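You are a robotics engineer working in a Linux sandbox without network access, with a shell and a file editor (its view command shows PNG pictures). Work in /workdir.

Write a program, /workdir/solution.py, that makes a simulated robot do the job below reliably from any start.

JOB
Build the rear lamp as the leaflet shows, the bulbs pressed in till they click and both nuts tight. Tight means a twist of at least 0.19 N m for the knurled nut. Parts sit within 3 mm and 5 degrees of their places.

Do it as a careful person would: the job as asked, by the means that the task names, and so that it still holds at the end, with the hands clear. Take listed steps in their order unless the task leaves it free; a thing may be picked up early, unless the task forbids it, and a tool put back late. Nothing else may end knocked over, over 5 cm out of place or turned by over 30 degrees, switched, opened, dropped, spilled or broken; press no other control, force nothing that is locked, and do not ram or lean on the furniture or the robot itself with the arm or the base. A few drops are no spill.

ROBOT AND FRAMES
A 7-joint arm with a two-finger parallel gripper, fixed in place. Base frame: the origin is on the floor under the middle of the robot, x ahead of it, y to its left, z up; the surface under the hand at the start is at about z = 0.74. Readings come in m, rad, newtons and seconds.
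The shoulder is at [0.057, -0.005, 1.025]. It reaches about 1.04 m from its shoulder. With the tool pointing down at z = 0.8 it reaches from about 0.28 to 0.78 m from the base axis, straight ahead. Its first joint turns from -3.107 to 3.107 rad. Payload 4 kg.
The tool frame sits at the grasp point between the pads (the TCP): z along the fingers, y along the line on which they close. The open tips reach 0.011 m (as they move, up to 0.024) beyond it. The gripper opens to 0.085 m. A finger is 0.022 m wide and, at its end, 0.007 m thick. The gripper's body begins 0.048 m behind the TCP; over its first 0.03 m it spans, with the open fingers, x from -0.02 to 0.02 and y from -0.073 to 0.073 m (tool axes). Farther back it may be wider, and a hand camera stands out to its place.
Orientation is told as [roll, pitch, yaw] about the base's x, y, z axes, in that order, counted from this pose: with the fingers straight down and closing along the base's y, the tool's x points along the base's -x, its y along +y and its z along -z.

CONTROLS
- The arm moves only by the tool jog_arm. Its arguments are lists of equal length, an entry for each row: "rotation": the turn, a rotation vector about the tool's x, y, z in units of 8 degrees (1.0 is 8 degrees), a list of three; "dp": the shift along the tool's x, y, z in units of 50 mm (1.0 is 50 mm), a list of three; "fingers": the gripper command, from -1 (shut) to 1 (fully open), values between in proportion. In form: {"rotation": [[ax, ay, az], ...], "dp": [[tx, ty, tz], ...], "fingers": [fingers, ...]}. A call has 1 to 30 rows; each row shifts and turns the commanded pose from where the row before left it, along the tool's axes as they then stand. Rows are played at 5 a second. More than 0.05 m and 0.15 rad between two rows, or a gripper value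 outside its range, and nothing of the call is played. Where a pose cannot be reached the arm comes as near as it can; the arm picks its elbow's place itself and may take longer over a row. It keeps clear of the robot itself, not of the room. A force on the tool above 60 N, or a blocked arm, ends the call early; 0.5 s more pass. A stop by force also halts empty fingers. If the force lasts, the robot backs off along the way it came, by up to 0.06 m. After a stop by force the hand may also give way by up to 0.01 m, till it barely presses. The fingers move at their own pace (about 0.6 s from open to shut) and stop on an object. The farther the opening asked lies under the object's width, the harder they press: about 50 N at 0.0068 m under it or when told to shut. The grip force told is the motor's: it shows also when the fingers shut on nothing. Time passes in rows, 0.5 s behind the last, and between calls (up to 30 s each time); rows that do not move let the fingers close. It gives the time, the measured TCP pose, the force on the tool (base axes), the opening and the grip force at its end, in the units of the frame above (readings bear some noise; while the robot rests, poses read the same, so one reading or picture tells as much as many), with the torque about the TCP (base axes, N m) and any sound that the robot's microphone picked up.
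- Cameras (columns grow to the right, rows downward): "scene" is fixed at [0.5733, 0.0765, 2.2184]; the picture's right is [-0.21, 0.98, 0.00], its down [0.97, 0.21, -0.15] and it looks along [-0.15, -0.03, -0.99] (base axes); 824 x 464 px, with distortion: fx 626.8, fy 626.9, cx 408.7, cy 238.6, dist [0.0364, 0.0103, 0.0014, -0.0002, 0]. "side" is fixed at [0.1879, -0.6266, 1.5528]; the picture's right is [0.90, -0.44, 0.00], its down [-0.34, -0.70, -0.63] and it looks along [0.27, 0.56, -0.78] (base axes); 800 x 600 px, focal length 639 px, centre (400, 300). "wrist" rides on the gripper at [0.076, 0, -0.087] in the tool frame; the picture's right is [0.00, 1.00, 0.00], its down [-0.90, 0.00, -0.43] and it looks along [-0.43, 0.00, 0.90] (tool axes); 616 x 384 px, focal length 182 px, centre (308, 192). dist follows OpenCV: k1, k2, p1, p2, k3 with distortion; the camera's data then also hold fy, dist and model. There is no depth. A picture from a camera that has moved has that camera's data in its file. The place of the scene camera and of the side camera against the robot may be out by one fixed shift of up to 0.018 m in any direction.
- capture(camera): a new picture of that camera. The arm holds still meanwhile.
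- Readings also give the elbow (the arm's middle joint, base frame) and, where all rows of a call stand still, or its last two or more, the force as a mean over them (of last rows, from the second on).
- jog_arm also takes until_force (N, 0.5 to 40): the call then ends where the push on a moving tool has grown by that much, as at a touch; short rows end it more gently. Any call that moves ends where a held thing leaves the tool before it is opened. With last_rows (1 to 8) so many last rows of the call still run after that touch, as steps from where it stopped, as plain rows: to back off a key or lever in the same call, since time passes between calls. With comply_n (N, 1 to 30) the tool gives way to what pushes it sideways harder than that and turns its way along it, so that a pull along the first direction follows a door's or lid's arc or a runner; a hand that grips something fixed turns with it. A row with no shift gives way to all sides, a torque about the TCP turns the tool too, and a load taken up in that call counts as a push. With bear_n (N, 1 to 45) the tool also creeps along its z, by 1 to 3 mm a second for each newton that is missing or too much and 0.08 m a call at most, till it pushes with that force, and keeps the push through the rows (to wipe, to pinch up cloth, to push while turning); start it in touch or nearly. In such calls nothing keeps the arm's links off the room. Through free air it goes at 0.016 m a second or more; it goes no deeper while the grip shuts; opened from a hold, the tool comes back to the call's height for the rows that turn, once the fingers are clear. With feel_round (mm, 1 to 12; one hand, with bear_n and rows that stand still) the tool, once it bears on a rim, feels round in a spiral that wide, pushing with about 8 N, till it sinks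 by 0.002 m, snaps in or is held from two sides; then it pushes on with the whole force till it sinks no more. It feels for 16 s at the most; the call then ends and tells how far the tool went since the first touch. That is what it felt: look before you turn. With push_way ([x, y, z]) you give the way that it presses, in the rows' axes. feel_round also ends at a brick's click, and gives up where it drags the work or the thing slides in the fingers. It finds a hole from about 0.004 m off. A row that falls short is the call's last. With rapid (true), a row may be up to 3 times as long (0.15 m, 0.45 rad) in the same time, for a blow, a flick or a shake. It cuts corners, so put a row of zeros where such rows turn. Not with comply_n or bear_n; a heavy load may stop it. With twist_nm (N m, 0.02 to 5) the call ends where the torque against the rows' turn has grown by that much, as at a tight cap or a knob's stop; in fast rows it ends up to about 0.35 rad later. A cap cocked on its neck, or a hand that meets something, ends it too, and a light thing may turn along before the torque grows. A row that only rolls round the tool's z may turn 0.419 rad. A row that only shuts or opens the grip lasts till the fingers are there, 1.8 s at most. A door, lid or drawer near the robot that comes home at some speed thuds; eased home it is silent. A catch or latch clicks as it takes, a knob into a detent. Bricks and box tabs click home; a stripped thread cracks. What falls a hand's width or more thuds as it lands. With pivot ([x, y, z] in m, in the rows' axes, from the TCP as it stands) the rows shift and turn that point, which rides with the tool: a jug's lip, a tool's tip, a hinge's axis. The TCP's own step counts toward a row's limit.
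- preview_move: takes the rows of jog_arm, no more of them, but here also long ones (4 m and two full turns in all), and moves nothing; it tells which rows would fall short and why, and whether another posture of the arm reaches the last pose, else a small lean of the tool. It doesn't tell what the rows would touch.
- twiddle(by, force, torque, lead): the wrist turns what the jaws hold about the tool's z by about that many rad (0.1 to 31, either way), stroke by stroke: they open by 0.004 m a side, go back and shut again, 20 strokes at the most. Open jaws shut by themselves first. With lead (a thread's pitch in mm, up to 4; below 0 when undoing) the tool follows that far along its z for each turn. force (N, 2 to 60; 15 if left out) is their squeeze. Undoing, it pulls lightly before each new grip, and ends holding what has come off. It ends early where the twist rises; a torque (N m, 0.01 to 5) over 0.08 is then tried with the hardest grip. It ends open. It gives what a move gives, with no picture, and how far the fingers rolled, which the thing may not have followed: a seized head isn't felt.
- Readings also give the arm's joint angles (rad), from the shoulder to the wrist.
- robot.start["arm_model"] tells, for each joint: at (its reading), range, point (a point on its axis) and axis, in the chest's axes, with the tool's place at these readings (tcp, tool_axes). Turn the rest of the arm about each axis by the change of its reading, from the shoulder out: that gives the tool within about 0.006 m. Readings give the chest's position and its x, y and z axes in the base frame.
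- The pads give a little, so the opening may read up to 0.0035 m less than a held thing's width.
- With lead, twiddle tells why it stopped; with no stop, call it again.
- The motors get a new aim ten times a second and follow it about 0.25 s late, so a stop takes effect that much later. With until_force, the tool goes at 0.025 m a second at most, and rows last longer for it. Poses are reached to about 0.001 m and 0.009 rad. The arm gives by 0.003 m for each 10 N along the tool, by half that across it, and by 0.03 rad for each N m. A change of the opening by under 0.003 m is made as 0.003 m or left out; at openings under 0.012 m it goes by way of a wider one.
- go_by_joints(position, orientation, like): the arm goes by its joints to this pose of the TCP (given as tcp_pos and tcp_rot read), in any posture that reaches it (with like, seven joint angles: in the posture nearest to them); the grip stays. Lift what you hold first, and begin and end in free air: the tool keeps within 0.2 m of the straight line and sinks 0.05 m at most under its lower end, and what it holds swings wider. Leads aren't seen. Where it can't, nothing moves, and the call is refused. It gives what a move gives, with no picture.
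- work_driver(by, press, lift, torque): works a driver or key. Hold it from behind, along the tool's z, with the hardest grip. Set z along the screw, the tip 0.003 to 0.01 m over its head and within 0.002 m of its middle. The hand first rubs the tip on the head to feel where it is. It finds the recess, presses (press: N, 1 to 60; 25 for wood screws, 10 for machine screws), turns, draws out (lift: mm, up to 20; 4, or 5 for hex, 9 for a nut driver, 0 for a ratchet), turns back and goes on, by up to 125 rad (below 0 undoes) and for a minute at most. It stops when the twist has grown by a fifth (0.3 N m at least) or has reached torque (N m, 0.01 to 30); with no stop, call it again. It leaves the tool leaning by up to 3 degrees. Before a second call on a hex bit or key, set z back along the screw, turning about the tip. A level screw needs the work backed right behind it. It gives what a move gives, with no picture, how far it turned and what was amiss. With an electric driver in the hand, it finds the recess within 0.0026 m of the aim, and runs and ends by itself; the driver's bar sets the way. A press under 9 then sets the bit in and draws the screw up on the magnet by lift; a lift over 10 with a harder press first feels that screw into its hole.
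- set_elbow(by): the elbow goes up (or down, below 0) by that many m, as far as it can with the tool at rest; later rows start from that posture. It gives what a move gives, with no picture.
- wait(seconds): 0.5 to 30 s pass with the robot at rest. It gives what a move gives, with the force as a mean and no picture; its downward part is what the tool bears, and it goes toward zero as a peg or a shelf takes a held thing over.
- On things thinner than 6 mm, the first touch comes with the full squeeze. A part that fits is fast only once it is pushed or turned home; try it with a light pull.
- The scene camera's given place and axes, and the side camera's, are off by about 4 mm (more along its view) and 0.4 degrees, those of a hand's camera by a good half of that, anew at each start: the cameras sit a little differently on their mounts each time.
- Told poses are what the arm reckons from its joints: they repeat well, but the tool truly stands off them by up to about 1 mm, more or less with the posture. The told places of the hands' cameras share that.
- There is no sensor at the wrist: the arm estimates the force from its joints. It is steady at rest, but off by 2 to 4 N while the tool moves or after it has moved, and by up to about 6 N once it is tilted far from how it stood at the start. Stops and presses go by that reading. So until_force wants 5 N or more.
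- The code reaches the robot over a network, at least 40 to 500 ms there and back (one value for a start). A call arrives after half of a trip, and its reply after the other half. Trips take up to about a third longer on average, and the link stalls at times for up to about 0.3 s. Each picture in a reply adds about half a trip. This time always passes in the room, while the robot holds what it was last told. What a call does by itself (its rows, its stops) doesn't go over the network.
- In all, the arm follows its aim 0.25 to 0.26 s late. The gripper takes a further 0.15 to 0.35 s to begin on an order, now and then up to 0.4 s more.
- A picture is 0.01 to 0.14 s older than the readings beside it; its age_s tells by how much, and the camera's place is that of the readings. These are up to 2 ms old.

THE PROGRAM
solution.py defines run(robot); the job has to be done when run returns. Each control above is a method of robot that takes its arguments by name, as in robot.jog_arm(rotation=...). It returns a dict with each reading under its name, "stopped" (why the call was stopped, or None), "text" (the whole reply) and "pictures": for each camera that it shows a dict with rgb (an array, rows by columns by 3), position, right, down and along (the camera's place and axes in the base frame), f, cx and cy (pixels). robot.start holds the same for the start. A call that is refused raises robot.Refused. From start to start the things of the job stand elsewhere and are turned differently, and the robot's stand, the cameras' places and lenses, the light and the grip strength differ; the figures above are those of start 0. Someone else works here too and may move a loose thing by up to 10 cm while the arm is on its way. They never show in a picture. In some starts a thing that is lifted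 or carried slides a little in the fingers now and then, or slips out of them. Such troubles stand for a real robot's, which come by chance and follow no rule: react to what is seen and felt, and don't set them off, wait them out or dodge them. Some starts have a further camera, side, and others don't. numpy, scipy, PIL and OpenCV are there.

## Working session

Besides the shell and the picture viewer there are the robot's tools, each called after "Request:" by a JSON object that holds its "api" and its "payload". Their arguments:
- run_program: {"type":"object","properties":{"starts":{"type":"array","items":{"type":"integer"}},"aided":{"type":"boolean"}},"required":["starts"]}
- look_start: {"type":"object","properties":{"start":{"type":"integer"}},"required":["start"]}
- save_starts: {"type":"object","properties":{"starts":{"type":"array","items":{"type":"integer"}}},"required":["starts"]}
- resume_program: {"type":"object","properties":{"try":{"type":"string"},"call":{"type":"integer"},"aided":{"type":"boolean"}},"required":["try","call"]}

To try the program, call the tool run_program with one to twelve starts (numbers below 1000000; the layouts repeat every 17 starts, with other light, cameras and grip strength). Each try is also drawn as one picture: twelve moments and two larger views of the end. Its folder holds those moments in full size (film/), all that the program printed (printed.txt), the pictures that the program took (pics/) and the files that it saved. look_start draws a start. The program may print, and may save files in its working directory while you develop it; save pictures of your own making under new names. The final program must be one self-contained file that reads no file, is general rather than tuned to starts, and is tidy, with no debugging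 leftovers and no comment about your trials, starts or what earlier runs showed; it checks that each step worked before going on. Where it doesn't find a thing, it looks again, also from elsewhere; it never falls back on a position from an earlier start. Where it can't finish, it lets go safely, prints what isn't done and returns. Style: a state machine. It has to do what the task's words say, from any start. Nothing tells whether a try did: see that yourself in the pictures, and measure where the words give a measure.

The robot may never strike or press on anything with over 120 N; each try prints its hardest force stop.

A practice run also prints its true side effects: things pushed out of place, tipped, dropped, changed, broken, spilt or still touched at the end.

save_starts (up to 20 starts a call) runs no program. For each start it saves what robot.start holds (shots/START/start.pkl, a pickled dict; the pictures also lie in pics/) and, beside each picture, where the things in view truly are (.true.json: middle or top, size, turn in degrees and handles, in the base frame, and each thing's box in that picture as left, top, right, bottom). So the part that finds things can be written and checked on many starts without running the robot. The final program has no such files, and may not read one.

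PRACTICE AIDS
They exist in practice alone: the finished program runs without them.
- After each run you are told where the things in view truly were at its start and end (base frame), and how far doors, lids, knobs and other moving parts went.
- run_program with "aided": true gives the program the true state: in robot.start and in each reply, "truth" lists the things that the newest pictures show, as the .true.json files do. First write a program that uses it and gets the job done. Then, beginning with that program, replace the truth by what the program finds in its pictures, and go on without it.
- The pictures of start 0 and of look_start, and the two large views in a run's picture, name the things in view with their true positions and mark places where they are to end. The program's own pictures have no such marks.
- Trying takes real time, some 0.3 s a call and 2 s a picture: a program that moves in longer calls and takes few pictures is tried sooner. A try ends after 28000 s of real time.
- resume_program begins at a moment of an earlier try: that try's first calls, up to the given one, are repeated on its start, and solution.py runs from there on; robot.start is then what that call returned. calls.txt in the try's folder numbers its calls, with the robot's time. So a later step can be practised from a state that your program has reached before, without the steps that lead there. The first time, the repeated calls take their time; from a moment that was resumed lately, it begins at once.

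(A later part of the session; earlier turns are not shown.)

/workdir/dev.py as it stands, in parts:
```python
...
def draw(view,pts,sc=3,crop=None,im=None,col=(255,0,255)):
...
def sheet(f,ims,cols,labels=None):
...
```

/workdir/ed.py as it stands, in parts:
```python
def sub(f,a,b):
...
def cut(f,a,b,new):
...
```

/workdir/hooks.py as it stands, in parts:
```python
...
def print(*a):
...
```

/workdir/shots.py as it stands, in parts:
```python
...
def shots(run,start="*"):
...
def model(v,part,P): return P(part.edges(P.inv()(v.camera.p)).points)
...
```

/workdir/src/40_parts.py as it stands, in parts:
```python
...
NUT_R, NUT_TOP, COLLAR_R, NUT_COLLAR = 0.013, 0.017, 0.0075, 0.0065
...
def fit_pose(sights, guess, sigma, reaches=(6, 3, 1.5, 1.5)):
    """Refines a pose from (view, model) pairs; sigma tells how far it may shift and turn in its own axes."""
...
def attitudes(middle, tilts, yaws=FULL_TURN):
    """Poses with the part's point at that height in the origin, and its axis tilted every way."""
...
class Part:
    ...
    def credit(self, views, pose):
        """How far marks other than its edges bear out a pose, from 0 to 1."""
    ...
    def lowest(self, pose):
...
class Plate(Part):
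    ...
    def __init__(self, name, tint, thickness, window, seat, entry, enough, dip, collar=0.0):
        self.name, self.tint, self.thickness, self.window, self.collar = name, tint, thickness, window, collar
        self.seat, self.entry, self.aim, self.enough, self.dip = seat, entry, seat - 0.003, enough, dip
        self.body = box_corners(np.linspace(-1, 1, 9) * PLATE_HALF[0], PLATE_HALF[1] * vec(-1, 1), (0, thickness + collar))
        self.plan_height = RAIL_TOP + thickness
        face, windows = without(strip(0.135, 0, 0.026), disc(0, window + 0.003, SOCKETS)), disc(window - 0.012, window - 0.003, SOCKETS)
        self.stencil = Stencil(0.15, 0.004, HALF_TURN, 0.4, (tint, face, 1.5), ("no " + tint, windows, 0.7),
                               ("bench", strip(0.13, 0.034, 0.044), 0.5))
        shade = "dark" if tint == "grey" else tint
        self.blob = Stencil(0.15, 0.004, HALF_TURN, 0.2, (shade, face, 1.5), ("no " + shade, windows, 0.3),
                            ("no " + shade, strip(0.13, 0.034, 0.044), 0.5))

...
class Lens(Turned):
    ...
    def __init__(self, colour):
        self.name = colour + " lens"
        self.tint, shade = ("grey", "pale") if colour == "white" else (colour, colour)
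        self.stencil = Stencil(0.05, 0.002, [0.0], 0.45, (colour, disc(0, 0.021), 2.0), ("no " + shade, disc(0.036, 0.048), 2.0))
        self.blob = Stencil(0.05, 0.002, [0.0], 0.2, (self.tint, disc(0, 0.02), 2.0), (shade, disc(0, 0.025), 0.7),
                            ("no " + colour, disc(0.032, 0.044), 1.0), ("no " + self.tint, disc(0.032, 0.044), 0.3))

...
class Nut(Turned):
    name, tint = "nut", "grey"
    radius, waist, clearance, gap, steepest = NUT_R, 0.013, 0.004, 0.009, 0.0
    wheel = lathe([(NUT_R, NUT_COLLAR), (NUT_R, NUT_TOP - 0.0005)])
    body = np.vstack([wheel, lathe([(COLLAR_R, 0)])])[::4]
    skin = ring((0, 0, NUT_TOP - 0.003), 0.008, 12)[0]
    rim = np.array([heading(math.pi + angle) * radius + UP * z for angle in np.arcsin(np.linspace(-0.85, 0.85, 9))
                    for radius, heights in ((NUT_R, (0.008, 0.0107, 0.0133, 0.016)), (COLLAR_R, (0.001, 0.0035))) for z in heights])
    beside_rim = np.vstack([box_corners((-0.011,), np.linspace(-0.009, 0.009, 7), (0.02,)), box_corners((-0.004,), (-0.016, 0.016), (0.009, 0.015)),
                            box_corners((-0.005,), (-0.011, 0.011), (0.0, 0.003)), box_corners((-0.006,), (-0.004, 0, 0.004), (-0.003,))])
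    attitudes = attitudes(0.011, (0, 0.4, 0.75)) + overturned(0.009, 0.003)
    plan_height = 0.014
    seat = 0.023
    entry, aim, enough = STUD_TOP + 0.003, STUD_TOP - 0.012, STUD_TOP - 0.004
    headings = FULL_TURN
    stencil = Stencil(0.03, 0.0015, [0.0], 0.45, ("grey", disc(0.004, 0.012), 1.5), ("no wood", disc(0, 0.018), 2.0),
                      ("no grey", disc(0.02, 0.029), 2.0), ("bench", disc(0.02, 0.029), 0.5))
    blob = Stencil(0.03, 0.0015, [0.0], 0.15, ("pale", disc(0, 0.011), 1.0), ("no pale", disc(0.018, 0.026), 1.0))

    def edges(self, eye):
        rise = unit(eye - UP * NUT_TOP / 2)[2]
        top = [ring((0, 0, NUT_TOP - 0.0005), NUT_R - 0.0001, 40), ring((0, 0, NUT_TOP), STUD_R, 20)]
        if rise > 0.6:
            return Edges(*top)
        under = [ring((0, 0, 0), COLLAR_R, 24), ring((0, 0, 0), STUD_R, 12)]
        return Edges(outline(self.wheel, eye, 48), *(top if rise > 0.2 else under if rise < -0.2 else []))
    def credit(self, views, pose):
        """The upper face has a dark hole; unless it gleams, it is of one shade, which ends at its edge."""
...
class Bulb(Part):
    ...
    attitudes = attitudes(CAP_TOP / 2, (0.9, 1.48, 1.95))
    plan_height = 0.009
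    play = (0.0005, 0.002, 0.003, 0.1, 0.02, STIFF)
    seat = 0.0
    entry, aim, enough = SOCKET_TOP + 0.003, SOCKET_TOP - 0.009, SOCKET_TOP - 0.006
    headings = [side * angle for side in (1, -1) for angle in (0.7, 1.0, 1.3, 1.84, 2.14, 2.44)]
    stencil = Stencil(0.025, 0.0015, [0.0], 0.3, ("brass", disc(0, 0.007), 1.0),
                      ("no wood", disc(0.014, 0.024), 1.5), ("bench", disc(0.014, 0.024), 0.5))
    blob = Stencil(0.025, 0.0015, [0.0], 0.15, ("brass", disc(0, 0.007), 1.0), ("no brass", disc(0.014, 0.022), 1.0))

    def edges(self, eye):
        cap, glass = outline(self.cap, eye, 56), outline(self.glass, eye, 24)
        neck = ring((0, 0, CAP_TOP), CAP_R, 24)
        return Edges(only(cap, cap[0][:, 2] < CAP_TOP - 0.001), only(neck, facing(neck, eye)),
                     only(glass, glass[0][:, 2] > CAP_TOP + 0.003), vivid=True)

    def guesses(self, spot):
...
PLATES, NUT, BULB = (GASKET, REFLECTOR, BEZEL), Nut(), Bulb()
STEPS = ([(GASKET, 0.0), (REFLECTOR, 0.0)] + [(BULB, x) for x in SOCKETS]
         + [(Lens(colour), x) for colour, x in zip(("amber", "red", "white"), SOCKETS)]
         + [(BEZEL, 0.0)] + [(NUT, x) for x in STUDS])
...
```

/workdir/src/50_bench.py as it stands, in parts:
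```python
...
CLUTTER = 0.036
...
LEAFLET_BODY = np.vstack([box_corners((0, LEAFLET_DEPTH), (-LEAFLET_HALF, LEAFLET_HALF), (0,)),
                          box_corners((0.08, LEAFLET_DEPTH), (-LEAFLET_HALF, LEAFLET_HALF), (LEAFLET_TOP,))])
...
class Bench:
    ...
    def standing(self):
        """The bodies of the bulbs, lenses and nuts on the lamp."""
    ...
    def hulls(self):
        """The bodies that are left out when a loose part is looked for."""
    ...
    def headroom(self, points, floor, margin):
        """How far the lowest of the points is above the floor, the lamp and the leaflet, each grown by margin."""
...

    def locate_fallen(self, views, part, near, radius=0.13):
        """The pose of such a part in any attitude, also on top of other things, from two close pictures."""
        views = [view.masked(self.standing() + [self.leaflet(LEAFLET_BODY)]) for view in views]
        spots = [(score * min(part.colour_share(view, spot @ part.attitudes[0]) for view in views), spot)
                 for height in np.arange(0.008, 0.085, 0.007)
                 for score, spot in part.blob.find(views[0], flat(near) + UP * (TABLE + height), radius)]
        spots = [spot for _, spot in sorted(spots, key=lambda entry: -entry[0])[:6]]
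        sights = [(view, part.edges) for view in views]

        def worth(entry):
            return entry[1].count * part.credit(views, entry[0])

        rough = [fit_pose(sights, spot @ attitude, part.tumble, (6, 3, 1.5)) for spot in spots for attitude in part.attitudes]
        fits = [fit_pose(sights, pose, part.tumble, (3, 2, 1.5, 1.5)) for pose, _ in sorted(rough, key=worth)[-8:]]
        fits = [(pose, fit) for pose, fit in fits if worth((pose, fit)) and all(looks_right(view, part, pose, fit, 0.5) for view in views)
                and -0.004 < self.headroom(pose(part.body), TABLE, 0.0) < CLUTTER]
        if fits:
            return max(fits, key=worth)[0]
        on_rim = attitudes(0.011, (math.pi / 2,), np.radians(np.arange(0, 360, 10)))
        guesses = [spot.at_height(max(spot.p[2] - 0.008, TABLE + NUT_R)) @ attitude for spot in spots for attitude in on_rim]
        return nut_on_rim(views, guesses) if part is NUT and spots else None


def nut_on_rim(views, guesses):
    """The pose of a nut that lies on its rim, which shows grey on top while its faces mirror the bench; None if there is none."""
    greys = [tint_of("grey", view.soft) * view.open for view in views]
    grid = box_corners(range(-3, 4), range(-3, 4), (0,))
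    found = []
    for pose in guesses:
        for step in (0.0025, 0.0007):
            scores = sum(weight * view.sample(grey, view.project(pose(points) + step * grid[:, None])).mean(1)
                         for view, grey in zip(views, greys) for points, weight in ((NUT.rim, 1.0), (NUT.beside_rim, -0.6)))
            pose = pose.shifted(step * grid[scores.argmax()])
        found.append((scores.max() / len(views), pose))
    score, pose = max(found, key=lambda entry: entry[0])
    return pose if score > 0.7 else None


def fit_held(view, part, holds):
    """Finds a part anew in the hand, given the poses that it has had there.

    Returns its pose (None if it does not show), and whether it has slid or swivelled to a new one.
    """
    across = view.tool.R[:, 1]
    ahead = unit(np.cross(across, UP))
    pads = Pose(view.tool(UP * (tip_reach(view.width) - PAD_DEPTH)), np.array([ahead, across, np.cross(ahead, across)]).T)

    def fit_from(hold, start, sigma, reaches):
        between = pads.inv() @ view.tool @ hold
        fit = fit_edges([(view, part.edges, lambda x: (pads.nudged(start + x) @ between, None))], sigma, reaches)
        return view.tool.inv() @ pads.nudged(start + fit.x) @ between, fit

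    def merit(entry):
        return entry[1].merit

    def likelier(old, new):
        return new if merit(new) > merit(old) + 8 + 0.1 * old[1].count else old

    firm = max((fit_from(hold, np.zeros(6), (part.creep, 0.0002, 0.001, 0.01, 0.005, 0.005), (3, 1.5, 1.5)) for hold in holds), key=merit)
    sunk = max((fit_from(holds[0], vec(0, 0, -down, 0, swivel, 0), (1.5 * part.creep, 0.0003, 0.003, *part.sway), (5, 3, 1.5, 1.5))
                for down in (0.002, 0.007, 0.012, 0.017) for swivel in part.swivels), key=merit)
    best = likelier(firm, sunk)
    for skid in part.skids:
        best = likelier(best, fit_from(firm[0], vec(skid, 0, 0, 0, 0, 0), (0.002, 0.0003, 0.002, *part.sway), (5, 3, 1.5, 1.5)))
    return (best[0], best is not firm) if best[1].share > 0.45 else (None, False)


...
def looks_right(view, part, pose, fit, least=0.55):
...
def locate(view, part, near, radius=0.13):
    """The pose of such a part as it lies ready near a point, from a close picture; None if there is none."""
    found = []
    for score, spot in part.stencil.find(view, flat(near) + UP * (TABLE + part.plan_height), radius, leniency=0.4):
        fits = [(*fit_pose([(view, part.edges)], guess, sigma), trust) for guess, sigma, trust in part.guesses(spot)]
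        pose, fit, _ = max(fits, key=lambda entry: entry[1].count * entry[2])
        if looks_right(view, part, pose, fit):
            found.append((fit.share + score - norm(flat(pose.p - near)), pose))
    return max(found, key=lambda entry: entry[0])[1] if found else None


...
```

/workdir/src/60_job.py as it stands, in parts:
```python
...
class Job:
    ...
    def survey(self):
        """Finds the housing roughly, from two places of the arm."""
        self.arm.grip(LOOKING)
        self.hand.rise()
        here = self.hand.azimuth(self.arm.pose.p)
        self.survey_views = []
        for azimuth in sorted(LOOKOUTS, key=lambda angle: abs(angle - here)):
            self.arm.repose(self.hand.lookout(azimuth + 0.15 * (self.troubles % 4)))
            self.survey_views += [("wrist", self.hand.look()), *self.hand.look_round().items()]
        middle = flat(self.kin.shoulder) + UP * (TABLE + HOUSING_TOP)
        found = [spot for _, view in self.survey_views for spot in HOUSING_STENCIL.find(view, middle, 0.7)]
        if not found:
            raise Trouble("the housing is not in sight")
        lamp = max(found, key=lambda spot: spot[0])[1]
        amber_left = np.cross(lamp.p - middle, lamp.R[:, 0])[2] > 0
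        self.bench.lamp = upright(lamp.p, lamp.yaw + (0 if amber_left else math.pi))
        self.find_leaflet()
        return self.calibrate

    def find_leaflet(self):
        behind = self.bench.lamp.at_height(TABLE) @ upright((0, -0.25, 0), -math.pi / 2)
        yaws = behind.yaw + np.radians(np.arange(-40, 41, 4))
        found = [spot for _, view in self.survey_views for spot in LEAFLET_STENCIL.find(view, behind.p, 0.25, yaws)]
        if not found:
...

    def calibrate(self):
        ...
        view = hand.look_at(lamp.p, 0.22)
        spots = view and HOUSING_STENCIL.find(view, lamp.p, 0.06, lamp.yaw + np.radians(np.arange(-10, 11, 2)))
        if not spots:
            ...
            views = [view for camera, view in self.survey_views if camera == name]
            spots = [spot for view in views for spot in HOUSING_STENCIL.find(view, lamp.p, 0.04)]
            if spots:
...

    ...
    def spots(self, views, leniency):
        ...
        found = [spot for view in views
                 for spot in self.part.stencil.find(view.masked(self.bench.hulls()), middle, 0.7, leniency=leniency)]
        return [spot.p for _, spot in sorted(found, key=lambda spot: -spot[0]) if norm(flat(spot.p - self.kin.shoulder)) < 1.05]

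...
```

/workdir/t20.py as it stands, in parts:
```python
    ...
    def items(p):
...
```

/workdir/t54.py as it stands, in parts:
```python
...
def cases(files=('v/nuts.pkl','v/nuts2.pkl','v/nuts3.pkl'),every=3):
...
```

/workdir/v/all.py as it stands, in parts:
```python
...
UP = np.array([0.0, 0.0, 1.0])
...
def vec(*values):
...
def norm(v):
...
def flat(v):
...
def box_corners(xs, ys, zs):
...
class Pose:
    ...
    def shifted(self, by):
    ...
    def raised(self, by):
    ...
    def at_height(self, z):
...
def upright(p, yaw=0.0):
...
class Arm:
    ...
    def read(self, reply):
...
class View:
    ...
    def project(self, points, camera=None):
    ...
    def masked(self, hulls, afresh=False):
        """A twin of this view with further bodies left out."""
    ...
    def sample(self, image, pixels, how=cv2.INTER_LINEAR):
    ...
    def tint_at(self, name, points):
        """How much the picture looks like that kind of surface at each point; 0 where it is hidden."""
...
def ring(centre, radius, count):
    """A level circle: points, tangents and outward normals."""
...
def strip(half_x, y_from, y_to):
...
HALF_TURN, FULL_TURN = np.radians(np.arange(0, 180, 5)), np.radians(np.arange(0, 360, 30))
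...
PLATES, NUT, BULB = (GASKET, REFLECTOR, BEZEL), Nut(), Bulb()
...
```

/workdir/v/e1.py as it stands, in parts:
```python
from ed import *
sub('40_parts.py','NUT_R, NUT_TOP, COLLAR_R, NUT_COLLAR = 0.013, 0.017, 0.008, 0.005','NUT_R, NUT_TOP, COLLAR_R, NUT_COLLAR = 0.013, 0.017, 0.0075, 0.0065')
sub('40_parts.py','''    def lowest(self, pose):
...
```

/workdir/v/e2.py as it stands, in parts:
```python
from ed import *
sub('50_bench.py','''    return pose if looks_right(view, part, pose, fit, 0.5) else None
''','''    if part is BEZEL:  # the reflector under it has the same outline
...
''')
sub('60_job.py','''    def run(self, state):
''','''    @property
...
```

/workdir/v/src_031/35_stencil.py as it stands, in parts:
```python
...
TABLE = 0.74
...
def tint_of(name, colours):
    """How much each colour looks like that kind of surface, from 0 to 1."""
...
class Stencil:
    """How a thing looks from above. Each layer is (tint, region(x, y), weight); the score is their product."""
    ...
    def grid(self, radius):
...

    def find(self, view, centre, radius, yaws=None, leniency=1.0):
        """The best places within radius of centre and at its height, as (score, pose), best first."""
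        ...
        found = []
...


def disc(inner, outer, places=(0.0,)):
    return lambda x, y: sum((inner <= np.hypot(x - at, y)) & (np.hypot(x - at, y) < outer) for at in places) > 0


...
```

```bash
cd /workdir && python3 - <<'E'
from ed import *
cut('35_stencil.py','    def find(self, view, centre','def disc(','''    def scores(self, view, points, yaws):
        """How well the picture shows the thing at each point of a grid, for each of its turns."""
        pixels = view.project(points)
        seen = view.sample(view.open, pixels, cv2.INTER_NEAREST).astype(np.float32)
        plans = [view.sample(tint_of(tint, view.soft), pixels) * seen for tint, _, _ in self.layers]
        u, v = self.grid(self.half)
        scores = np.ones((len(yaws), *seen.shape), np.float32)
        for score, yaw in zip(scores, yaws):
            along, across = u * math.cos(yaw) + v * math.sin(yaw), v * math.cos(yaw) - u * math.sin(yaw)
            for plan, (_, region, weight) in zip(plans, self.layers):
                mask = region(along, across).astype(np.float32)
                tint, share = (cv2.filter2D(image, -1, mask / mask.sum()) for image in (plan, seen))
                score *= np.clip(tint / np.maximum(0.7 * share + 0.3, 0.6), 0, 1) ** weight
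        return scores

    def find(self, views, centre, radius, yaws=None, leniency=1.0):
        """The places within radius of centre and at its height that all the views agree on, as (score, pose), best first."""
        x, y = self.grid(radius + self.half)
        yaws = self.yaws if yaws is None else yaws
        scores = np.min([self.scores(view, np.stack([x, y, 0 * x], -1) + centre, yaws) for view in views], axis=0)
        best = scores.max(0) * (np.hypot(x, y) < radius)
        found = []
        while len(found) < 4 and best.max() > leniency * self.least:
            i, j = np.unravel_index(best.argmax(), best.shape)
            found.append((float(best[i, j]), upright(centre + vec(x[i, j], y[i, j], 0), yaws[scores[:, i, j].argmax()])))
            best[np.hypot(x - x[i, j], y - y[i, j]) < min(self.half, 0.05)] = 0
        return found


''')
sub('50_bench.py','part.stencil.find(view, flat(near)','part.stencil.find([view], flat(near)')
sub('60_job.py','HOUSING_STENCIL.find(view, middle, 0.7)','HOUSING_STENCIL.find([view], middle, 0.7)')
sub('60_job.py','LEAFLET_STENCIL.find(view,','LEAFLET_STENCIL.find([view],')
sub('60_job.py','HOUSING_STENCIL.find(view, lamp.p, 0.06','HOUSING_STENCIL.find([view], lamp.p, 0.06')
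sub('60_job.py','HOUSING_STENCIL.find(view, lamp.p, 0.04','HOUSING_STENCIL.find([view], lamp.p, 0.04')
sub('60_job.py','self.part.stencil.find(view.masked(self.bench.hulls()),','self.part.stencil.find([view.masked(self.bench.hulls())],')
E
grep -n "\.find(" src/*.py; cat > t55.py <<'E'
from t54 import *
B=[NUT.blob,Stencil(0.03, 0.0015, [0.0], 0.15, ("grey", disc(0, 0.011), 1.0), ("no grey", disc(0.018, 0.026), 1.0)),Stencil(0.03, 0.0015, [0.0], 0.15, ("grey", disc(0, 0.011), 1.0), ("no grey", disc(0.018, 0.026), 2.0))]
for e,V,t,c,b in cases(every=6):
    part=NUT; views=[view.masked(b.standing()+[b.leaflet(LEAFLET_BODY)]) for view in V]
    print('%3d %3d %3d'%(e['start'],e['i'],t['tilt']),end=' ')
    for blob in B:
        spots = sorted([(score, spot) for height in np.arange(0.008, 0.085, 0.007) for score, spot in blob.find(views, flat(c) + UP * (TABLE + height), 0.13)],key=lambda s:-s[0])
        near=[(k,round(s,2),((p.p-c)*1000).round().astype(int).tolist()) for k,(s,p) in enumerate(spots) if norm(p.p-c)<0.012]
        far=[round(s,2) for s,p in spots if norm(p.p-c)>0.03]
        print('| %-28s %-6s'%(near[0] if near else None,far[:1]),end='')
    print()
E
python3 t55.py
```

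```text
src/50_bench.py:122:                 for score, spot in part.blob.find(views[0], flat(near) + UP * (TABLE + height), radius)]
src/50_bench.py:203:    for score, spot in part.stencil.find([view], flat(near) + UP * (TABLE + part.plan_height), radius, leniency=0.4):
src/60_job.py:88:        found = [spot for _, view in self.survey_views for spot in HOUSING_STENCIL.find([view], middle, 0.7)]
src/60_job.py:100:        found = [spot for _, view in self.survey_views for spot in LEAFLET_STENCIL.find([view], behind.p, 0.25, yaws)]
src/60_job.py:110:        spots = view and HOUSING_STENCIL.find([view], lamp.p, 0.06, lamp.yaw + np.radians(np.arange(-10, 11, 2)))
src/60_job.py:123:            spots = [spot for view in views for spot in HOUSING_STENCIL.find([view], lamp.p, 0.04)]
src/60_job.py:137:                 for spot in self.part.stencil.find([view.masked(self.bench.hulls())], middle, 0.7, leniency=leniency)]
 71 149  90 | (0, 0.48, [-5, 0, 2])        [0.32]| (4, 0.84, [0, 0, 9])         [1.0] | (4, 0.83, [0, 0, 9])         [1.0] 
 71 149   0 | None                         [0.48]| (0, 1.0, [-1, 0, 0])         [0.84]| (0, 1.0, [-1, 0, 0])         [0.83]
 71 160  90 | (0, 0.4, [-5, -2, -5])       [0.28]| (0, 0.8, [0, 0, 9])          [0.56]| (0, 0.79, [0, 0, 9])         [0.54]
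 71 168  90 | (0, 0.49, [-5, 2, 2])        [0.32]| (0, 0.81, [0, 0, 2])         [0.55]| (0, 0.76, [0, 0, 2])         [0.52]
 71 183  90 | (0, 0.49, [-5, 2, -5])       [0.32]| (0, 0.8, [0, 0, 2])          [0.55]| (0, 0.75, [0, 0, 2])         [0.53]
 71 187  90 | (0, 0.5, [-5, 3, -5])        [0.31]| (0, 0.81, [0, 0, 2])         [0.54]| (0, 0.76, [0, 0, 2])         [0.51]
 72 138  90 | (6, 0.57, [-6, 2, -5])       [0.94]| (4, 0.84, [-3, 2, -5])       [1.0] | (5, 0.75, [-3, 2, -5])       [1.0] 
 72 140  90 | (0, 0.56, [2, -2, -5])       [0.49]| (4, 0.88, [5, -2, -5])       [0.99]| (4, 0.86, [5, -2, -5])       [0.99]
 73 122   0 | (0, 0.7, [-1, 2, 0])         [0.46]| (0, 1.0, [0, 0, 7])          [0.69]| (0, 1.0, [0, 0, 7])          [0.69]
 74 167   0 | (0, 0.95, [0, -2, 7])        [0.65]| (0, 0.99, [2, -2, 7])        [0.69]| (0, 0.99, [2, -2, 7])        [0.68]
 74 249   0 | (0, 0.43, [-3, -2, 0])       [0.38]| (0, 1.0, [0, -2, 7])         [0.7] | (0, 1.0, [0, -2, 7])         [0.7] 
 77 163   0 | (1, 0.91, [2, 3, 7])         [0.69]| (2, 0.99, [2, 6, 0])         [1.0] | (2, 0.99, [2, 6, 0])         [1.0] 
 80 291   0 | (0, 0.93, [0, 0, 7])         [0.71]| (0, 1.0, [0, 0, 7])          [0.78]| (0, 1.0, [2, 2, 7])          [0.78]
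 83 147   0 | (0, 0.55, [0, 3, 0])         [0.3] | (0, 0.85, [0, 2, 0])         [0.56]| (0, 0.85, [0, 2, 0])         [0.56]
 84 138  90 | (0, 0.48, [-6, 3, -5])       [0.32]| (0, 0.8, [-3, 2, 2])         [0.52]| (0, 0.8, [-3, 2, 2])         [0.52]
 84 143  90 | (0, 0.5, [-6, 5, -5])        [0.33]| (0, 0.81, [-3, 0, 2])        [0.53]| (0, 0.81, [-3, 0, 2])        [0.53]
 84 192  90 | (0, 0.37, [-4, -3, -5])      [0.25]| (0, 0.77, [-1, 0, 2])        [0.54]| (0, 0.77, [-1, 0, 2])        [0.54]
 84 235  90 | (0, 0.36, [-6, -2, -5])      [0.25]| (0, 0.76, [-1, 2, 2])        [0.53]| (0, 0.76, [-1, 2, 2])        [0.53]
  0  19  24 | (0, 0.81, [2, 3, 6])         [0.53]| (1, 0.82, [0, 2, 6])         [0.82]| (5, 0.68, [0, 2, 6])         [0.75]
  0  19  90 | (7, 0.54, [-3, 3, -4])       [0.8] | (1, 0.81, [0, -2, 3])        [0.82]| (0, 0.75, [0, -2, 3])        [0.69]
  0  22  24 | (0, 0.68, [3, 0, 6])         [0.58]| (4, 0.83, [5, 0, -1])        [0.99]| (8, 0.7, [5, 0, -1])         [0.99]
  0  22 180 | (4, 0.59, [-2, 2, 0])        [0.67]| (0, 0.99, [2, -2, 7])        [0.84]| (0, 0.99, [2, -2, 7])        [0.73]
  0  25 180 | (0, 0.88, [-2, 3, 0])        [0.81]| (0, 1.0, [0, -2, 7])         [0.89]| (0, 1.0, [0, -2, 7])         [0.8] 
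  0  28 180 | (1, 0.88, [-2, 3, 0])        [0.9] | (3, 0.91, [2, 0, 0])         [0.98]| (3, 0.82, [2, 0, 0])         [0.97]
  0  28 180 | (0, 0.9, [-2, 3, 0])         [0.88]| (0, 0.98, [0, 2, 0])         [0.9] | (0, 0.97, [0, 2, 0])         [0.82]
  0  31 180 | (0, 0.8, [0, 5, 0])          [0.79]| (3, 0.85, [2, 3, 0])         [0.95]| (4, 0.73, [2, 3, 0])         [0.9] 
  0  34 180 | (0, 0.78, [-2, 3, 0])        [0.54]| (0, 0.94, [2, -2, 0])        [0.76]| (0, 0.9, [3, -2, 0])         [0.72]
  0  34  90 | (3, 0.54, [-3, 3, -5])       [0.78]| (3, 0.76, [0, 2, 2])         [0.94]| (3, 0.72, [0, 2, 2])         [0.9] 
 12  10   0 | (0, 0.73, [-5, 0, 0])        [0.65]| (0, 1.0, [0, -2, 7])         [0.64]| (0, 1.0, [0, -2, 7])         [0.63]
 13  13  90 | (8, 0.51, [-5, -5, -5])      [0.95]| (5, 0.81, [-2, -3, 2])       [0.98]| (6, 0.74, [2, -5, 2])        [0.96]
 13  22  43 | None                         [0.53]| (0, 0.83, [2, 3, 4])         [0.76]| (2, 0.69, [2, 3, 4])         [0.74]
 13  25 180 | (0, 0.87, [0, 2, 0])         [0.53]| (0, 0.9, [0, 3, 0])          [0.65]| (0, 0.82, [0, 3, 0])         [0.55]
 15  13   0 | (0, 0.33, [0, 3, 0])         [0.33]| (0, 1.0, [0, 0, 7])          [0.65]| (0, 1.0, [0, 0, 7])          [0.65]
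  2  16   0 | (0, 0.91, [0, 2, 7])         [0.57]| (1, 0.99, [0, 0, 7])         [0.68]| (1, 0.99, [0, 0, 7])         [0.67]
  2  19  90 | (0, 0.51, [-4, 6, 2])        [0.39]| (0, 0.75, [-1, 3, 9])        [0.62]| (1, 0.66, [-4, 3, 9])        [0.58]
  2  22 180 | (0, 0.55, [-1, 0, 0])        [0.32]| (0, 0.97, [0, 0, 0])         [0.59]| (0, 0.97, [0, 0, 0])         [0.58]
  2  25  90 | (0, 0.52, [-3, 0, -5])       [0.33]| (0, 0.86, [0, 2, -5])        [0.56]| (0, 0.84, [0, 2, -5])        [0.55]
  2  28  90 | (0, 0.55, [-6, 5, -5])       [0.46]| (0, 0.85, [-1, 2, -5])       [0.55]| (0, 0.85, [-1, 2, -5])       [0.55]
  2  30  90 | (0, 0.53, [-4, 2, -5])       [0.47]| (0, 0.84, [-1, 0, 2])        [0.56]| (0, 0.84, [-1, 0, 2])        [0.56]
  2  33  90 | (0, 0.51, [-1, 9, -5])       [0.36]| (0, 0.82, [1, 5, -5])        [0.57]| (0, 0.79, [1, 5, -5])        [0.55]
  2  36  90 | (0, 0.5, [-1, 8, -5])        [0.34]| (0, 0.81, [1, 5, -5])        [0.55]| (0, 0.8, [1, 5, -5])         [0.54]
  5  22  90 | (0, 0.42, [-8, 3, -5])       [0.31]| (0, 0.78, [-5, 0, -5])       [0.58]| (0, 0.78, [-5, 0, -5])       [0.57]
  5  28  90 | (0, 0.45, [-6, 6, -5])       [0.36]| (0, 0.79, [-2, 5, -5])       [0.6] | (0, 0.75, [2, 2, 2])         [0.59]
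  5  34   0 | (1, 0.83, [-2, 0, 7])        [0.54]| (0, 0.91, [-2, 2, 0])        [0.66]| (0, 0.91, [-2, 2, 0])        [0.65]
  6  16  90 | (0, 0.6, [-3, 2, -5])        [0.38]| (0, 0.87, [0, 2, -5])        [0.57]| (0, 0.84, [2, 3, -5])        [0.55]
  6  22  90 | (22, 0.27, [-3, -8, -5])     [0.65]| (0, 0.85, [2, 0, 9])         [0.68]| (0, 0.85, [2, 0, 9])         [0.66]
  6  31  90 | (0, 0.51, [-9, 3, -5])       [0.37]| (0, 0.74, [-3, 3, 2])        [0.53]| (0, 0.74, [-3, 3, 2])        [0.53]
  6  33  90 | (27, 0.21, [3, -9, -5])      [0.46]| (0, 0.82, [2, -2, 2])        [0.64]| (0, 0.82, [2, -2, 2])        [0.62]
  7  13   0 | (0, 0.94, [0, 0, 7])         [0.59]| (0, 1.0, [2, 0, 7])          [0.67]| (0, 1.0, [2, 0, 7])          [0.67]
  7  19 180 | (0, 0.9, [-2, 2, 0])         [0.56]| (0, 1.0, [0, 0, 0])          [0.72]| (0, 1.0, [0, 0, 0])          [0.72]
  7  22 180 | (8, 0.34, [-3, 2, 0])        [0.36]| (0, 1.0, [0, 0, 0])          [0.6] | (0, 1.0, [0, 0, 0])          [0.59]
  7  25 180 | (0, 0.84, [-2, 2, 0])        [0.42]| (0, 1.0, [0, 0, 0])          [0.7] | (0, 1.0, [0, 0, 0])          [0.7] 
  7  31  90 | (0, 0.64, [-3, 0, 2])        [0.51]| (0, 0.86, [-3, 0, -5])       [0.71]| (0, 0.85, [-3, 0, -5])       [0.68]
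  7  33  90 | (0, 0.65, [-2, -3, -5])      [0.52]| (0, 0.89, [0, -2, 2])        [0.69]| (0, 0.89, [0, -2, 2])        [0.67]
  7  36  90 | (0, 0.65, [0, 3, 2])         [0.55]| (0, 0.85, [2, 0, 2])         [0.71]| (0, 0.85, [2, 0, 2])         [0.67]
  7  42 180 | (0, 0.89, [-3, 0, 0])        [0.53]| (0, 1.0, [0, 0, 0])          [0.7] | (0, 1.0, [0, 0, 0])          [0.67]
  9  22 180 | (0, 0.82, [-2, 3, 0])        [0.52]| (0, 1.0, [0, 0, 0])          [0.74]| (0, 1.0, [0, 0, 0])          [0.74]
  9  25  90 | (0, 0.59, [-2, 3, 2])        [0.46]| (0, 0.85, [-2, 2, 2])        [0.57]| (0, 0.85, [-2, 2, 2])        [0.57]
  9  28  42 | (16, 0.28, [-3, 2, -3])      [0.46]| (0, 0.98, [-3, -2, 4])       [0.64]| (0, 0.98, [-3, -2, 4])       [0.64]
 86 121   0 | (0, 0.92, [-2, -2, 7])       [0.57]| (0, 0.97, [-2, 0, 7])        [0.62]| (0, 0.97, [-2, 0, 7])        [0.62]
 88 106   0 | (0, 0.76, [-1, 2, 0])        [0.46]| (0, 0.99, [-3, 2, 0])        [0.99]| (0, 0.99, [-3, 2, 0])        [0.99]
 89 104  90 | (0, 0.48, [-6, 1, -5])       [0.35]| (0, 0.78, [-3, 1, -5])       [0.49]| (0, 0.67, [-2, 3, -5])       [0.39]
 89 110  90 | (0, 0.36, [-4, 3, -5])       [0.32]| (0, 0.77, [-1, 3, 2])        [0.55]| (0, 0.77, [-1, 3, 2])        [0.55]
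 89 123  90 | (0, 0.36, [-4, 3, -5])       [0.32]| (0, 0.79, [0, 2, 2])         [0.54]| (0, 0.79, [0, 2, 2])         [0.54]
 89 288   0 | (7, 0.22, [-4, 0, 0])        [0.35]| (0, 1.0, [0, -2, 7])         [0.62]| (0, 1.0, [0, -2, 7])         [0.61]
 91 131  42 | None                         [0.35]| (0, 0.9, [-3, -2, -3])       [0.53]| (0, 0.9, [-3, -2, -3])       [0.53]
 91 247 180 | (0, 0.78, [-3, 2, 0])        [0.47]| (0, 0.95, [2, 0, 7])         [0.68]| (0, 0.93, [2, 0, 7])         [0.67]
 91 249 180 | (0, 0.83, [-3, 2, 0])        [0.44]| (0, 0.95, [3, 0, 7])         [0.55]| (0, 0.9, [3, 2, 7])          [0.53]
 91 260 180 | (0, 0.79, [-3, 0, 0])        [0.48]| (0, 1.0, [-2, 0, 0])         [0.68]| (0, 1.0, [-2, 0, 0])         [0.68]
 91 262 180 | (0, 0.84, [-3, 0, 0])        [0.38]| (0, 0.97, [-2, 0, 0])        [0.55]| (0, 0.97, [-2, 0, 0])        [0.54]
 91 268 180 | (0, 0.84, [-3, 1, 0])        [0.38]| (0, 0.98, [-2, 0, 0])        [0.57]| (0, 0.98, [-2, 0, 0])        [0.57]
 91 280 180 | (0, 0.83, [-3, 0, 0])        [0.37]| (0, 0.98, [2, 0, 7])         [0.57]| (0, 0.97, [2, 0, 7])         [0.56]
 91 286  90 | (4, 0.29, [-6, 3, -5])       [0.34]| (0, 0.8, [0, 2, 9])          [0.53]| (0, 0.8, [0, 2, 9])          [0.53]
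 91 301  90 | (4, 0.28, [-4, 2, -5])       [0.33]| (0, 0.8, [-1, 3, 2])         [0.53]| (0, 0.8, [-1, 3, 2])         [0.53]
 92 119   0 | (0, 0.93, [0, 0, 7])         [0.58]| (1, 0.99, [0, 0, 7])         [0.65]| (1, 0.99, [0, 0, 7])         [0.65]
 94 136   0 | (12, 0.17, [5, 8, 0])        [0.36]| (0, 0.99, [2, 0, 7])         [0.62]| (0, 0.99, [2, 0, 7])         [0.62]
 95 161  90 | (0, 0.54, [-3, 3, -5])       [0.37]| (0, 0.82, [2, 0, 2])         [0.55]| (0, 0.82, [2, 0, 2])         [0.55]
 95 165  90 | (0, 0.58, [-3, 2, 2])        [0.37]| (0, 0.8, [0, 0, 2])          [0.55]| (0, 0.8, [0, 0, 2])          [0.55]
 96 151   0 | None                         [0.24]| (0, 1.0, [0, 0, 7])          [0.62]| (0, 1.0, [0, 0, 7])          [0.61]
```

```bash
cd /workdir && python3 - <<'E'
from ed import *
cut('50_bench.py','    def locate_fallen(','def fit_held(','''    def locate_fallen(self, views, part, near, radius=0.13):
        """The pose of such a part in any attitude, also on top of other things, from two close pictures."""
        views = [view.masked(self.standing() + [self.leaflet(LEAFLET_BODY)]) for view in views]
        spots = []
        for blob in part.blobs:
            found = [spot for height in np.arange(0.008, 0.085, 0.007) for spot in blob.find(views, flat(near) + UP * (TABLE + height), radius)]
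            spots += [spot for _, spot in sorted(found, key=lambda spot: -spot[0])[:6]]
        sights = [(view, part.edges) for view in views]

        def worth(entry):
            return entry[1].count * part.credit(views, entry[0])

        rough = [fit_pose(sights, spot @ attitude, part.tumble, (6, 3, 1.5)) for spot in spots for attitude in part.attitudes]
        fits = [fit_pose(sights, pose, part.tumble, (3, 2, 1.5, 1.5)) for pose, _ in sorted(rough, key=worth)[-8:]]
        fits = [(pose, fit) for pose, fit in fits if worth((pose, fit)) and all(looks_right(view, part, pose, fit, 0.5) for view in views)
                and -0.004 < self.headroom(pose(part.body), TABLE, 0.0) < CLUTTER]
        if fits:
            pose = max(fits, key=worth)[0]
            hovering = part.lowest(pose) - TABLE
            return pose.raised(-hovering) if hovering < 0.004 and isinstance(part, Turned) else pose
        on_rim = attitudes(0.011, (math.pi / 2,), np.radians(np.arange(0, 360, 10)))
        guesses = [spot.at_height(max(spot.p[2] - 0.008, TABLE + NUT_R)) @ attitude for spot in spots for attitude in on_rim]
        return nut_on_rim(views, guesses) if part is NUT and spots else None


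def nut_on_rim(views, guesses):
    """The pose of a nut that lies on its rim, which shows grey on top while its faces mirror the bench; None if there is none."""
    greys = [tint_of("grey", view.soft) * view.open for view in views]
    grid = box_corners(range(-3, 4), range(-3, 4), (0,))
    found = []
    for pose in guesses:
        for step in (0.0025, 0.0007):
            scores = sum(weight * view.sample(grey, view.project(pose(points) + step * grid[:, None])).mean(1)
                         for view, grey in zip(views, greys) for points, weight in ((NUT.rim, 1.0), (NUT.beside_rim, -0.6)))
            pose = pose.shifted(step * grid[scores.argmax()])
        found.append((scores.max() / len(views), pose))
    score, pose = max(found, key=lambda entry: entry[0])
    around = ring(pose(UP * NUT_TOP / 2), 0.025, 36)[0]
    return pose if score > 0.7 and min(view.tint_at("pale", around).mean() for view in views) < 0.05 else None


''')
sub('40_parts.py','''        self.blob = Stencil(0.15, 0.004, HALF_TURN, 0.2, (shade, face, 1.5), ("no " + shade, windows, 0.3),
                            ("no " + shade, strip(0.13, 0.034, 0.044), 0.5))''','''        self.blobs = [Stencil(0.15, 0.004, HALF_TURN, 0.2, (shade, face, 1.5), ("no " + shade, windows, 0.3),
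                              ("no " + shade, strip(0.13, 0.034, 0.044), 0.5))]''')
sub('40_parts.py','''        self.blob = Stencil(0.05, 0.002, [0.0], 0.2, (self.tint, disc(0, 0.02), 2.0), (shade, disc(0, 0.025), 0.7),
                            ("no " + colour, disc(0.032, 0.044), 1.0), ("no " + self.tint, disc(0.032, 0.044), 0.3))''','''        self.blobs = [Stencil(0.05, 0.002, [0.0], 0.2, (self.tint, disc(0, 0.02), 2.0), (shade, disc(0, 0.025), 0.7),
                              ("no " + colour, disc(0.032, 0.044), 1.0), ("no " + self.tint, disc(0.032, 0.044), 0.3))]''')
sub('40_parts.py','''    blob = Stencil(0.03, 0.0015, [0.0], 0.15, ("pale", disc(0, 0.011), 1.0), ("no pale", disc(0.018, 0.026), 1.0))''','''    blobs = [Stencil(0.03, 0.0015, [0.0], 0.3, (tint, disc(0, 0.011), 1.0), ("no " + tint, disc(0.018, 0.026), 1.0)) for tint in ("grey", "pale")]''')
sub('40_parts.py','''    blob = Stencil(0.025, 0.0015, [0.0], 0.15, ("brass", disc(0, 0.007), 1.0), ("no brass", disc(0.014, 0.022), 1.0))''','''    blobs = [Stencil(0.025, 0.0015, [0.0], 0.15, ("brass", disc(0, 0.007), 1.0), ("no brass", disc(0.014, 0.022), 1.0))]''')
sub('40_parts.py','NUT_R, 0.013, 0.004, 0.009, 0.0','NUT_R, 0.013, 0.002, 0.009, 0.0')
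E
cat > t57.py <<'E'
# all pairs of looks in which locate_fallen is asked on the robot, for every part: old against new
from shots import *
import time
OLD={}; exec(''.join(open(f).read() for f in sorted(glob.glob('/workdir/v/src_031/*.py'))),OLD)
def load(s,G):
    m=G['Mount'](); m.true=G['Pose'](*s['mount']); p=dict(s['pic']); p['rgb']=cv2.imdecode(p['rgb'],1); return G['View'](p,s['width'],m)
def pairs(d):
    S=pickle.load(open(d+'/shots.pkl','rb')); n={}
    for i,(a,b) in enumerate(zip(S,S[1:])):
        if a['tag']==b['tag']=='find wrist' and a['step']<11 and a['truth'] is not None and np.abs(vec(*a['pic']['along'])-b['pic']['along']).max()<0.02 and b['call']-a['call']<5 and 0.04<norm(vec(*a['pic']['position'])-b['pic']['position'])<0.11:
            c,al=vec(*a['pic']['position']),vec(*a['pic']['along']); part=STEPS[a['step']][0]
            v=load(a,globals()); sight=v.tool.R[:,2]
            T=[t for t in a['truth']+b['truth'] if part.name in t['name'] and t['centre'][2]>0.73]
            yield i,a,b,part,T
def answer(G,a,b,near):
    B=G['Bench'](); B.lamp=G['Pose'](*a['lamp']); B.leaflet=G['Pose'](*a['leaflet']); B.fitted=G['STEPS'][:a['step']]; part=G['STEPS'][a['step']][0]
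    return B.locate_fallen([load(a,G),load(b,G)],part,near)
def verdict(p,part,T):
    if p is None: return 'None'
    c=p((0,0,part.body[:,2].max()/2)); t=min(T,key=lambda t:norm(c-t['centre'])) if T else None
    if not t or norm(c-t['centre'])>0.02: return 'FALSE %s'%c.round(2)
    tilt=math.degrees(math.acos(min(1,p.R[2,2]))); e=norm(c-t['centre'])*1000
    bad=e>4.5 or (part is not BULB and abs(tilt-t['tilt'])>12)
    return '%s %.0fmm %d/%d'%('WRONG' if bad else 'ok',e,tilt,t['tilt'])
def one(d):
    import re
    log=open(d+'/log.txt').read(); nears=[vec(*map(float,m.split())) for m in re.findall(r'fallen near \[(.*?)\]',log)]
    out=[]; seen={}
    for i,a,b,part,T in pairs(d):
        if not nears: break
        c=vec(*a['pic']['position']); near=min(nears,key=lambda n:norm(flat(n-c)))
        if norm(flat(near-c))>0.11: continue
        key=(a['step'],tuple(near.round(2))); seen[key]=seen.get(key,0)+1
        if seen[key]>1: continue
        if len(sys.argv)>2 and sys.argv[2] not in part.name: continue
        has=[(t['tilt'],round(norm(flat(near-t['centre'])),2)) for t in T if norm(flat(near-t['centre']))<0.13 and t['centre'][2]<0.8]
        o,n=(verdict(answer(G,a,b,near),part,T) for G in (OLD,globals()))
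        out.append((part.name,bool(has),o.split()[0],n.split()[0]))
        if o.split()[0]!=n.split()[0] or n.split()[0] in('WRONG','FALSE') or (has and n=='None'): print(d[5:],i,part.name,has[:1],'| old',o,'| new',n,flush=True)
    return out
if __name__=='__main__':
    from multiprocessing import Pool
    import collections
    R=sum(Pool(2).map(one,sorted(glob.glob('runs/'+sys.argv[1]+'_*')),1),[])
    for k,v in sorted(collections.Counter(R).items()): print(k,v)
E
time timeout 570 python3 t57.py 031
```

```text
031_start89 123 nut [(90, 0.01)] | old None | new ok 1mm 90/90
031_start91 118 nut [(0, 0.1)] | old None | new ok 1mm 7/0
031_start91 133 nut [] | old None | new ok 1mm 40/42
031_start91 137 nut [] | old None | new WRONG 8mm 90/42
031_start91 139 nut [(42, 0.12)] | old None | new ok 1mm 40/42
031_start89 164 nut [] | old None | new FALSE [0.53 0.27 0.75]
031_start91 157 nut [(42, 0.08)] | old None | new ok 1mm 40/42
031_start89 166 nut [] | old None | new FALSE [0.4  0.41 0.75]
031_start91 163 nut [] | old None | new FALSE [ 0.67 -0.17  0.75]
031_start91 171 nut [] | old None | new FALSE [0.44 0.44 0.75]
031_start95 59 bulb [(85, 0.12)] | old None | new None
031_start95 72 bulb [] | old None | new FALSE [0.63 0.7  0.75]
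031_start95 77 bulb [] | old FALSE [0.43 0.65 0.75] | new FALSE [0.43 0.69 0.75]
031_start95 78 bulb [] | old None | new FALSE [0.43 0.64 0.75]
031_start96 101 red lens [(0, 0.11)] | old ok 1mm 1/0 | new WRONG 8mm 13/0
031_start95 124 bezel [] | old FALSE [0.49 0.78 0.76] | new FALSE [0.49 0.78 0.76]
031_start95 137 nut [(0, 0.05)] | old WRONG 2mm 12/0 | new ok 3mm 11/0
031_start95 143 nut [] | old FALSE [0.44 0.18 0.75] | new FALSE [0.44 0.18 0.75]
031_start95 155 nut [] | old FALSE [0.32 0.23 0.75] | new FALSE [0.32 0.23 0.75]
031_start95 172 nut [] | old FALSE [ 0.98 -0.13  0.75] | new None
031_start95 173 nut [] | old FALSE [ 0.98 -0.13  0.75] | new None
031_start95 175 nut [] | old FALSE [ 0.97 -0.13  0.75] | new None
('amber lens', True, 'ok', 'ok') 2
('bezel', False, 'FALSE', 'FALSE') 1
('bezel', True, 'ok', 'ok') 4
('bulb', False, 'FALSE', 'FALSE') 1
('bulb', False, 'None', 'FALSE') 2
('bulb', False, 'None', 'None') 2
('bulb', True, 'None', 'None') 1
('bulb', True, 'ok', 'ok') 11
('gasket', True, 'ok', 'ok') 3
('nut', False, 'FALSE', 'FALSE') 2
('nut', False, 'FALSE', 'None') 3
('nut', False, 'None', 'FALSE') 4
('nut', False, 'None', 'None') 28
('nut', False, 'None', 'WRONG') 1
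('nut', False, 'None', 'ok') 1
('nut', True, 'None', 'ok') 4
('nut', True, 'WRONG', 'ok') 1
('nut', True, 'ok', 'ok') 14
('red lens', True, 'ok', 'WRONG') 1
('red lens', True, 'ok', 'ok') 1
('reflector', True, 'ok', 'ok') 3
('white lens', True, 'ok', 'ok') 2
real	5m24.875s
user	9m41.284s
sys	0m1.199s
```

```bash
cd /workdir && cat > t58.py <<'E'
from t57 import *
import re
ims=[];L=[]
for arg in sys.argv[1:]:
    run,st,i=arg.split('.'); i=int(i); d='runs/%03d_start%s'%(int(run),st)
    S=pickle.load(open(d+'/shots.pkl','rb')); a,b=S[i],S[i+1]; part=STEPS[a['step']][0]
    nears=[vec(*map(float,m.split())) for m in re.findall(r'fallen near \[(.*?)\]',open(d+'/log.txt').read())]
    c=vec(*a['pic']['position']); near=min(nears,key=lambda n:norm(flat(n-c)))
    p=answer(globals(),a,b,near); V=[load(s,globals()) for s in (a,b)]
    print(arg,part.name,p and p.p,p and p.R[:,2],near,[(t['centre'],t['tilt']) for t in a['truth'] if part.name in t['name']])
    at=p.p if p else near
    ims+=[draw(v,p and model(v,part,p),2.5,around(v,at,40)) for v in V]; L+=[arg,part.name]
sheet('v/a.png',ims,6,L)
E
python3 t58.py 31.89.164 31.89.166 31.91.163 31.91.171 31.91.137 31.95.72 31.95.77 31.95.78 31.96.101
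```

```text
31.89.164 nut [0.5248 0.2649 0.754 ] [0.766  0.6428 0.    ] [0.643  0.2893 0.7717] [([0.329, 0.435, 0.805], 0), ([0.544, 0.05, 0.753], 90)]
31.89.166 nut [0.3955 0.4012 0.753 ] [0.6428 0.766  0.    ] [0.5019 0.431  0.7717] [([0.329, 0.435, 0.805], 0), ([0.544, 0.05, 0.753], 90)]
31.91.163 nut [ 0.6774 -0.1734  0.754 ] [-0.9848  0.1736  0.    ] [ 0.7846 -0.1334  0.7717] [([0.3, 0.343, 0.751], 42), ([0.364, 0.47, 0.805], 0)]
31.91.171 nut [0.4323 0.4352 0.754 ] [0.5   0.866 0.   ] [0.5368 0.4676 0.7717] [([0.3, 0.343, 0.751], 42), ([0.364, 0.47, 0.805], 0)]
31.91.137 nut [0.2948 0.3441 0.753 ] [0.6428 0.766  0.    ] [0.239  0.4615 0.8005] [([0.3, 0.343, 0.751], 42), ([0.364, 0.47, 0.805], 0)]
31.95.72 bulb [0.6328 0.6785 0.7523] [ 0.0134  0.9908 -0.1347] [0.633  0.5557 0.749 ] [([0.475, 0.225, 0.752], 109), ([0.54, 0.412, 0.791], 0), ([0.54, 0.35, 0.791], 0)]
31.95.77 bulb [0.4278 0.6759 0.7496] [0.0882 0.9908 0.1024] [0.4108 0.749  0.7718] [([0.475, 0.225, 0.752], 109), ([0.54, 0.412, 0.791], 0), ([0.54, 0.35, 0.791], 0)]
31.95.78 bulb [0.4269 0.6243 0.744 ] [-0.0167  0.9935  0.1128] [0.4279 0.6766 0.7459] [([0.475, 0.225, 0.752], 109), ([0.54, 0.412, 0.791], 0), ([0.54, 0.35, 0.791], 0)]
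31.96.101 red lens [0.5117 0.0545 0.746 ] [-0.2237  0.0549  0.9731] [0.5947 0.1179 0.8178] [([0.503, 0.057, 0.756], 0)]
```

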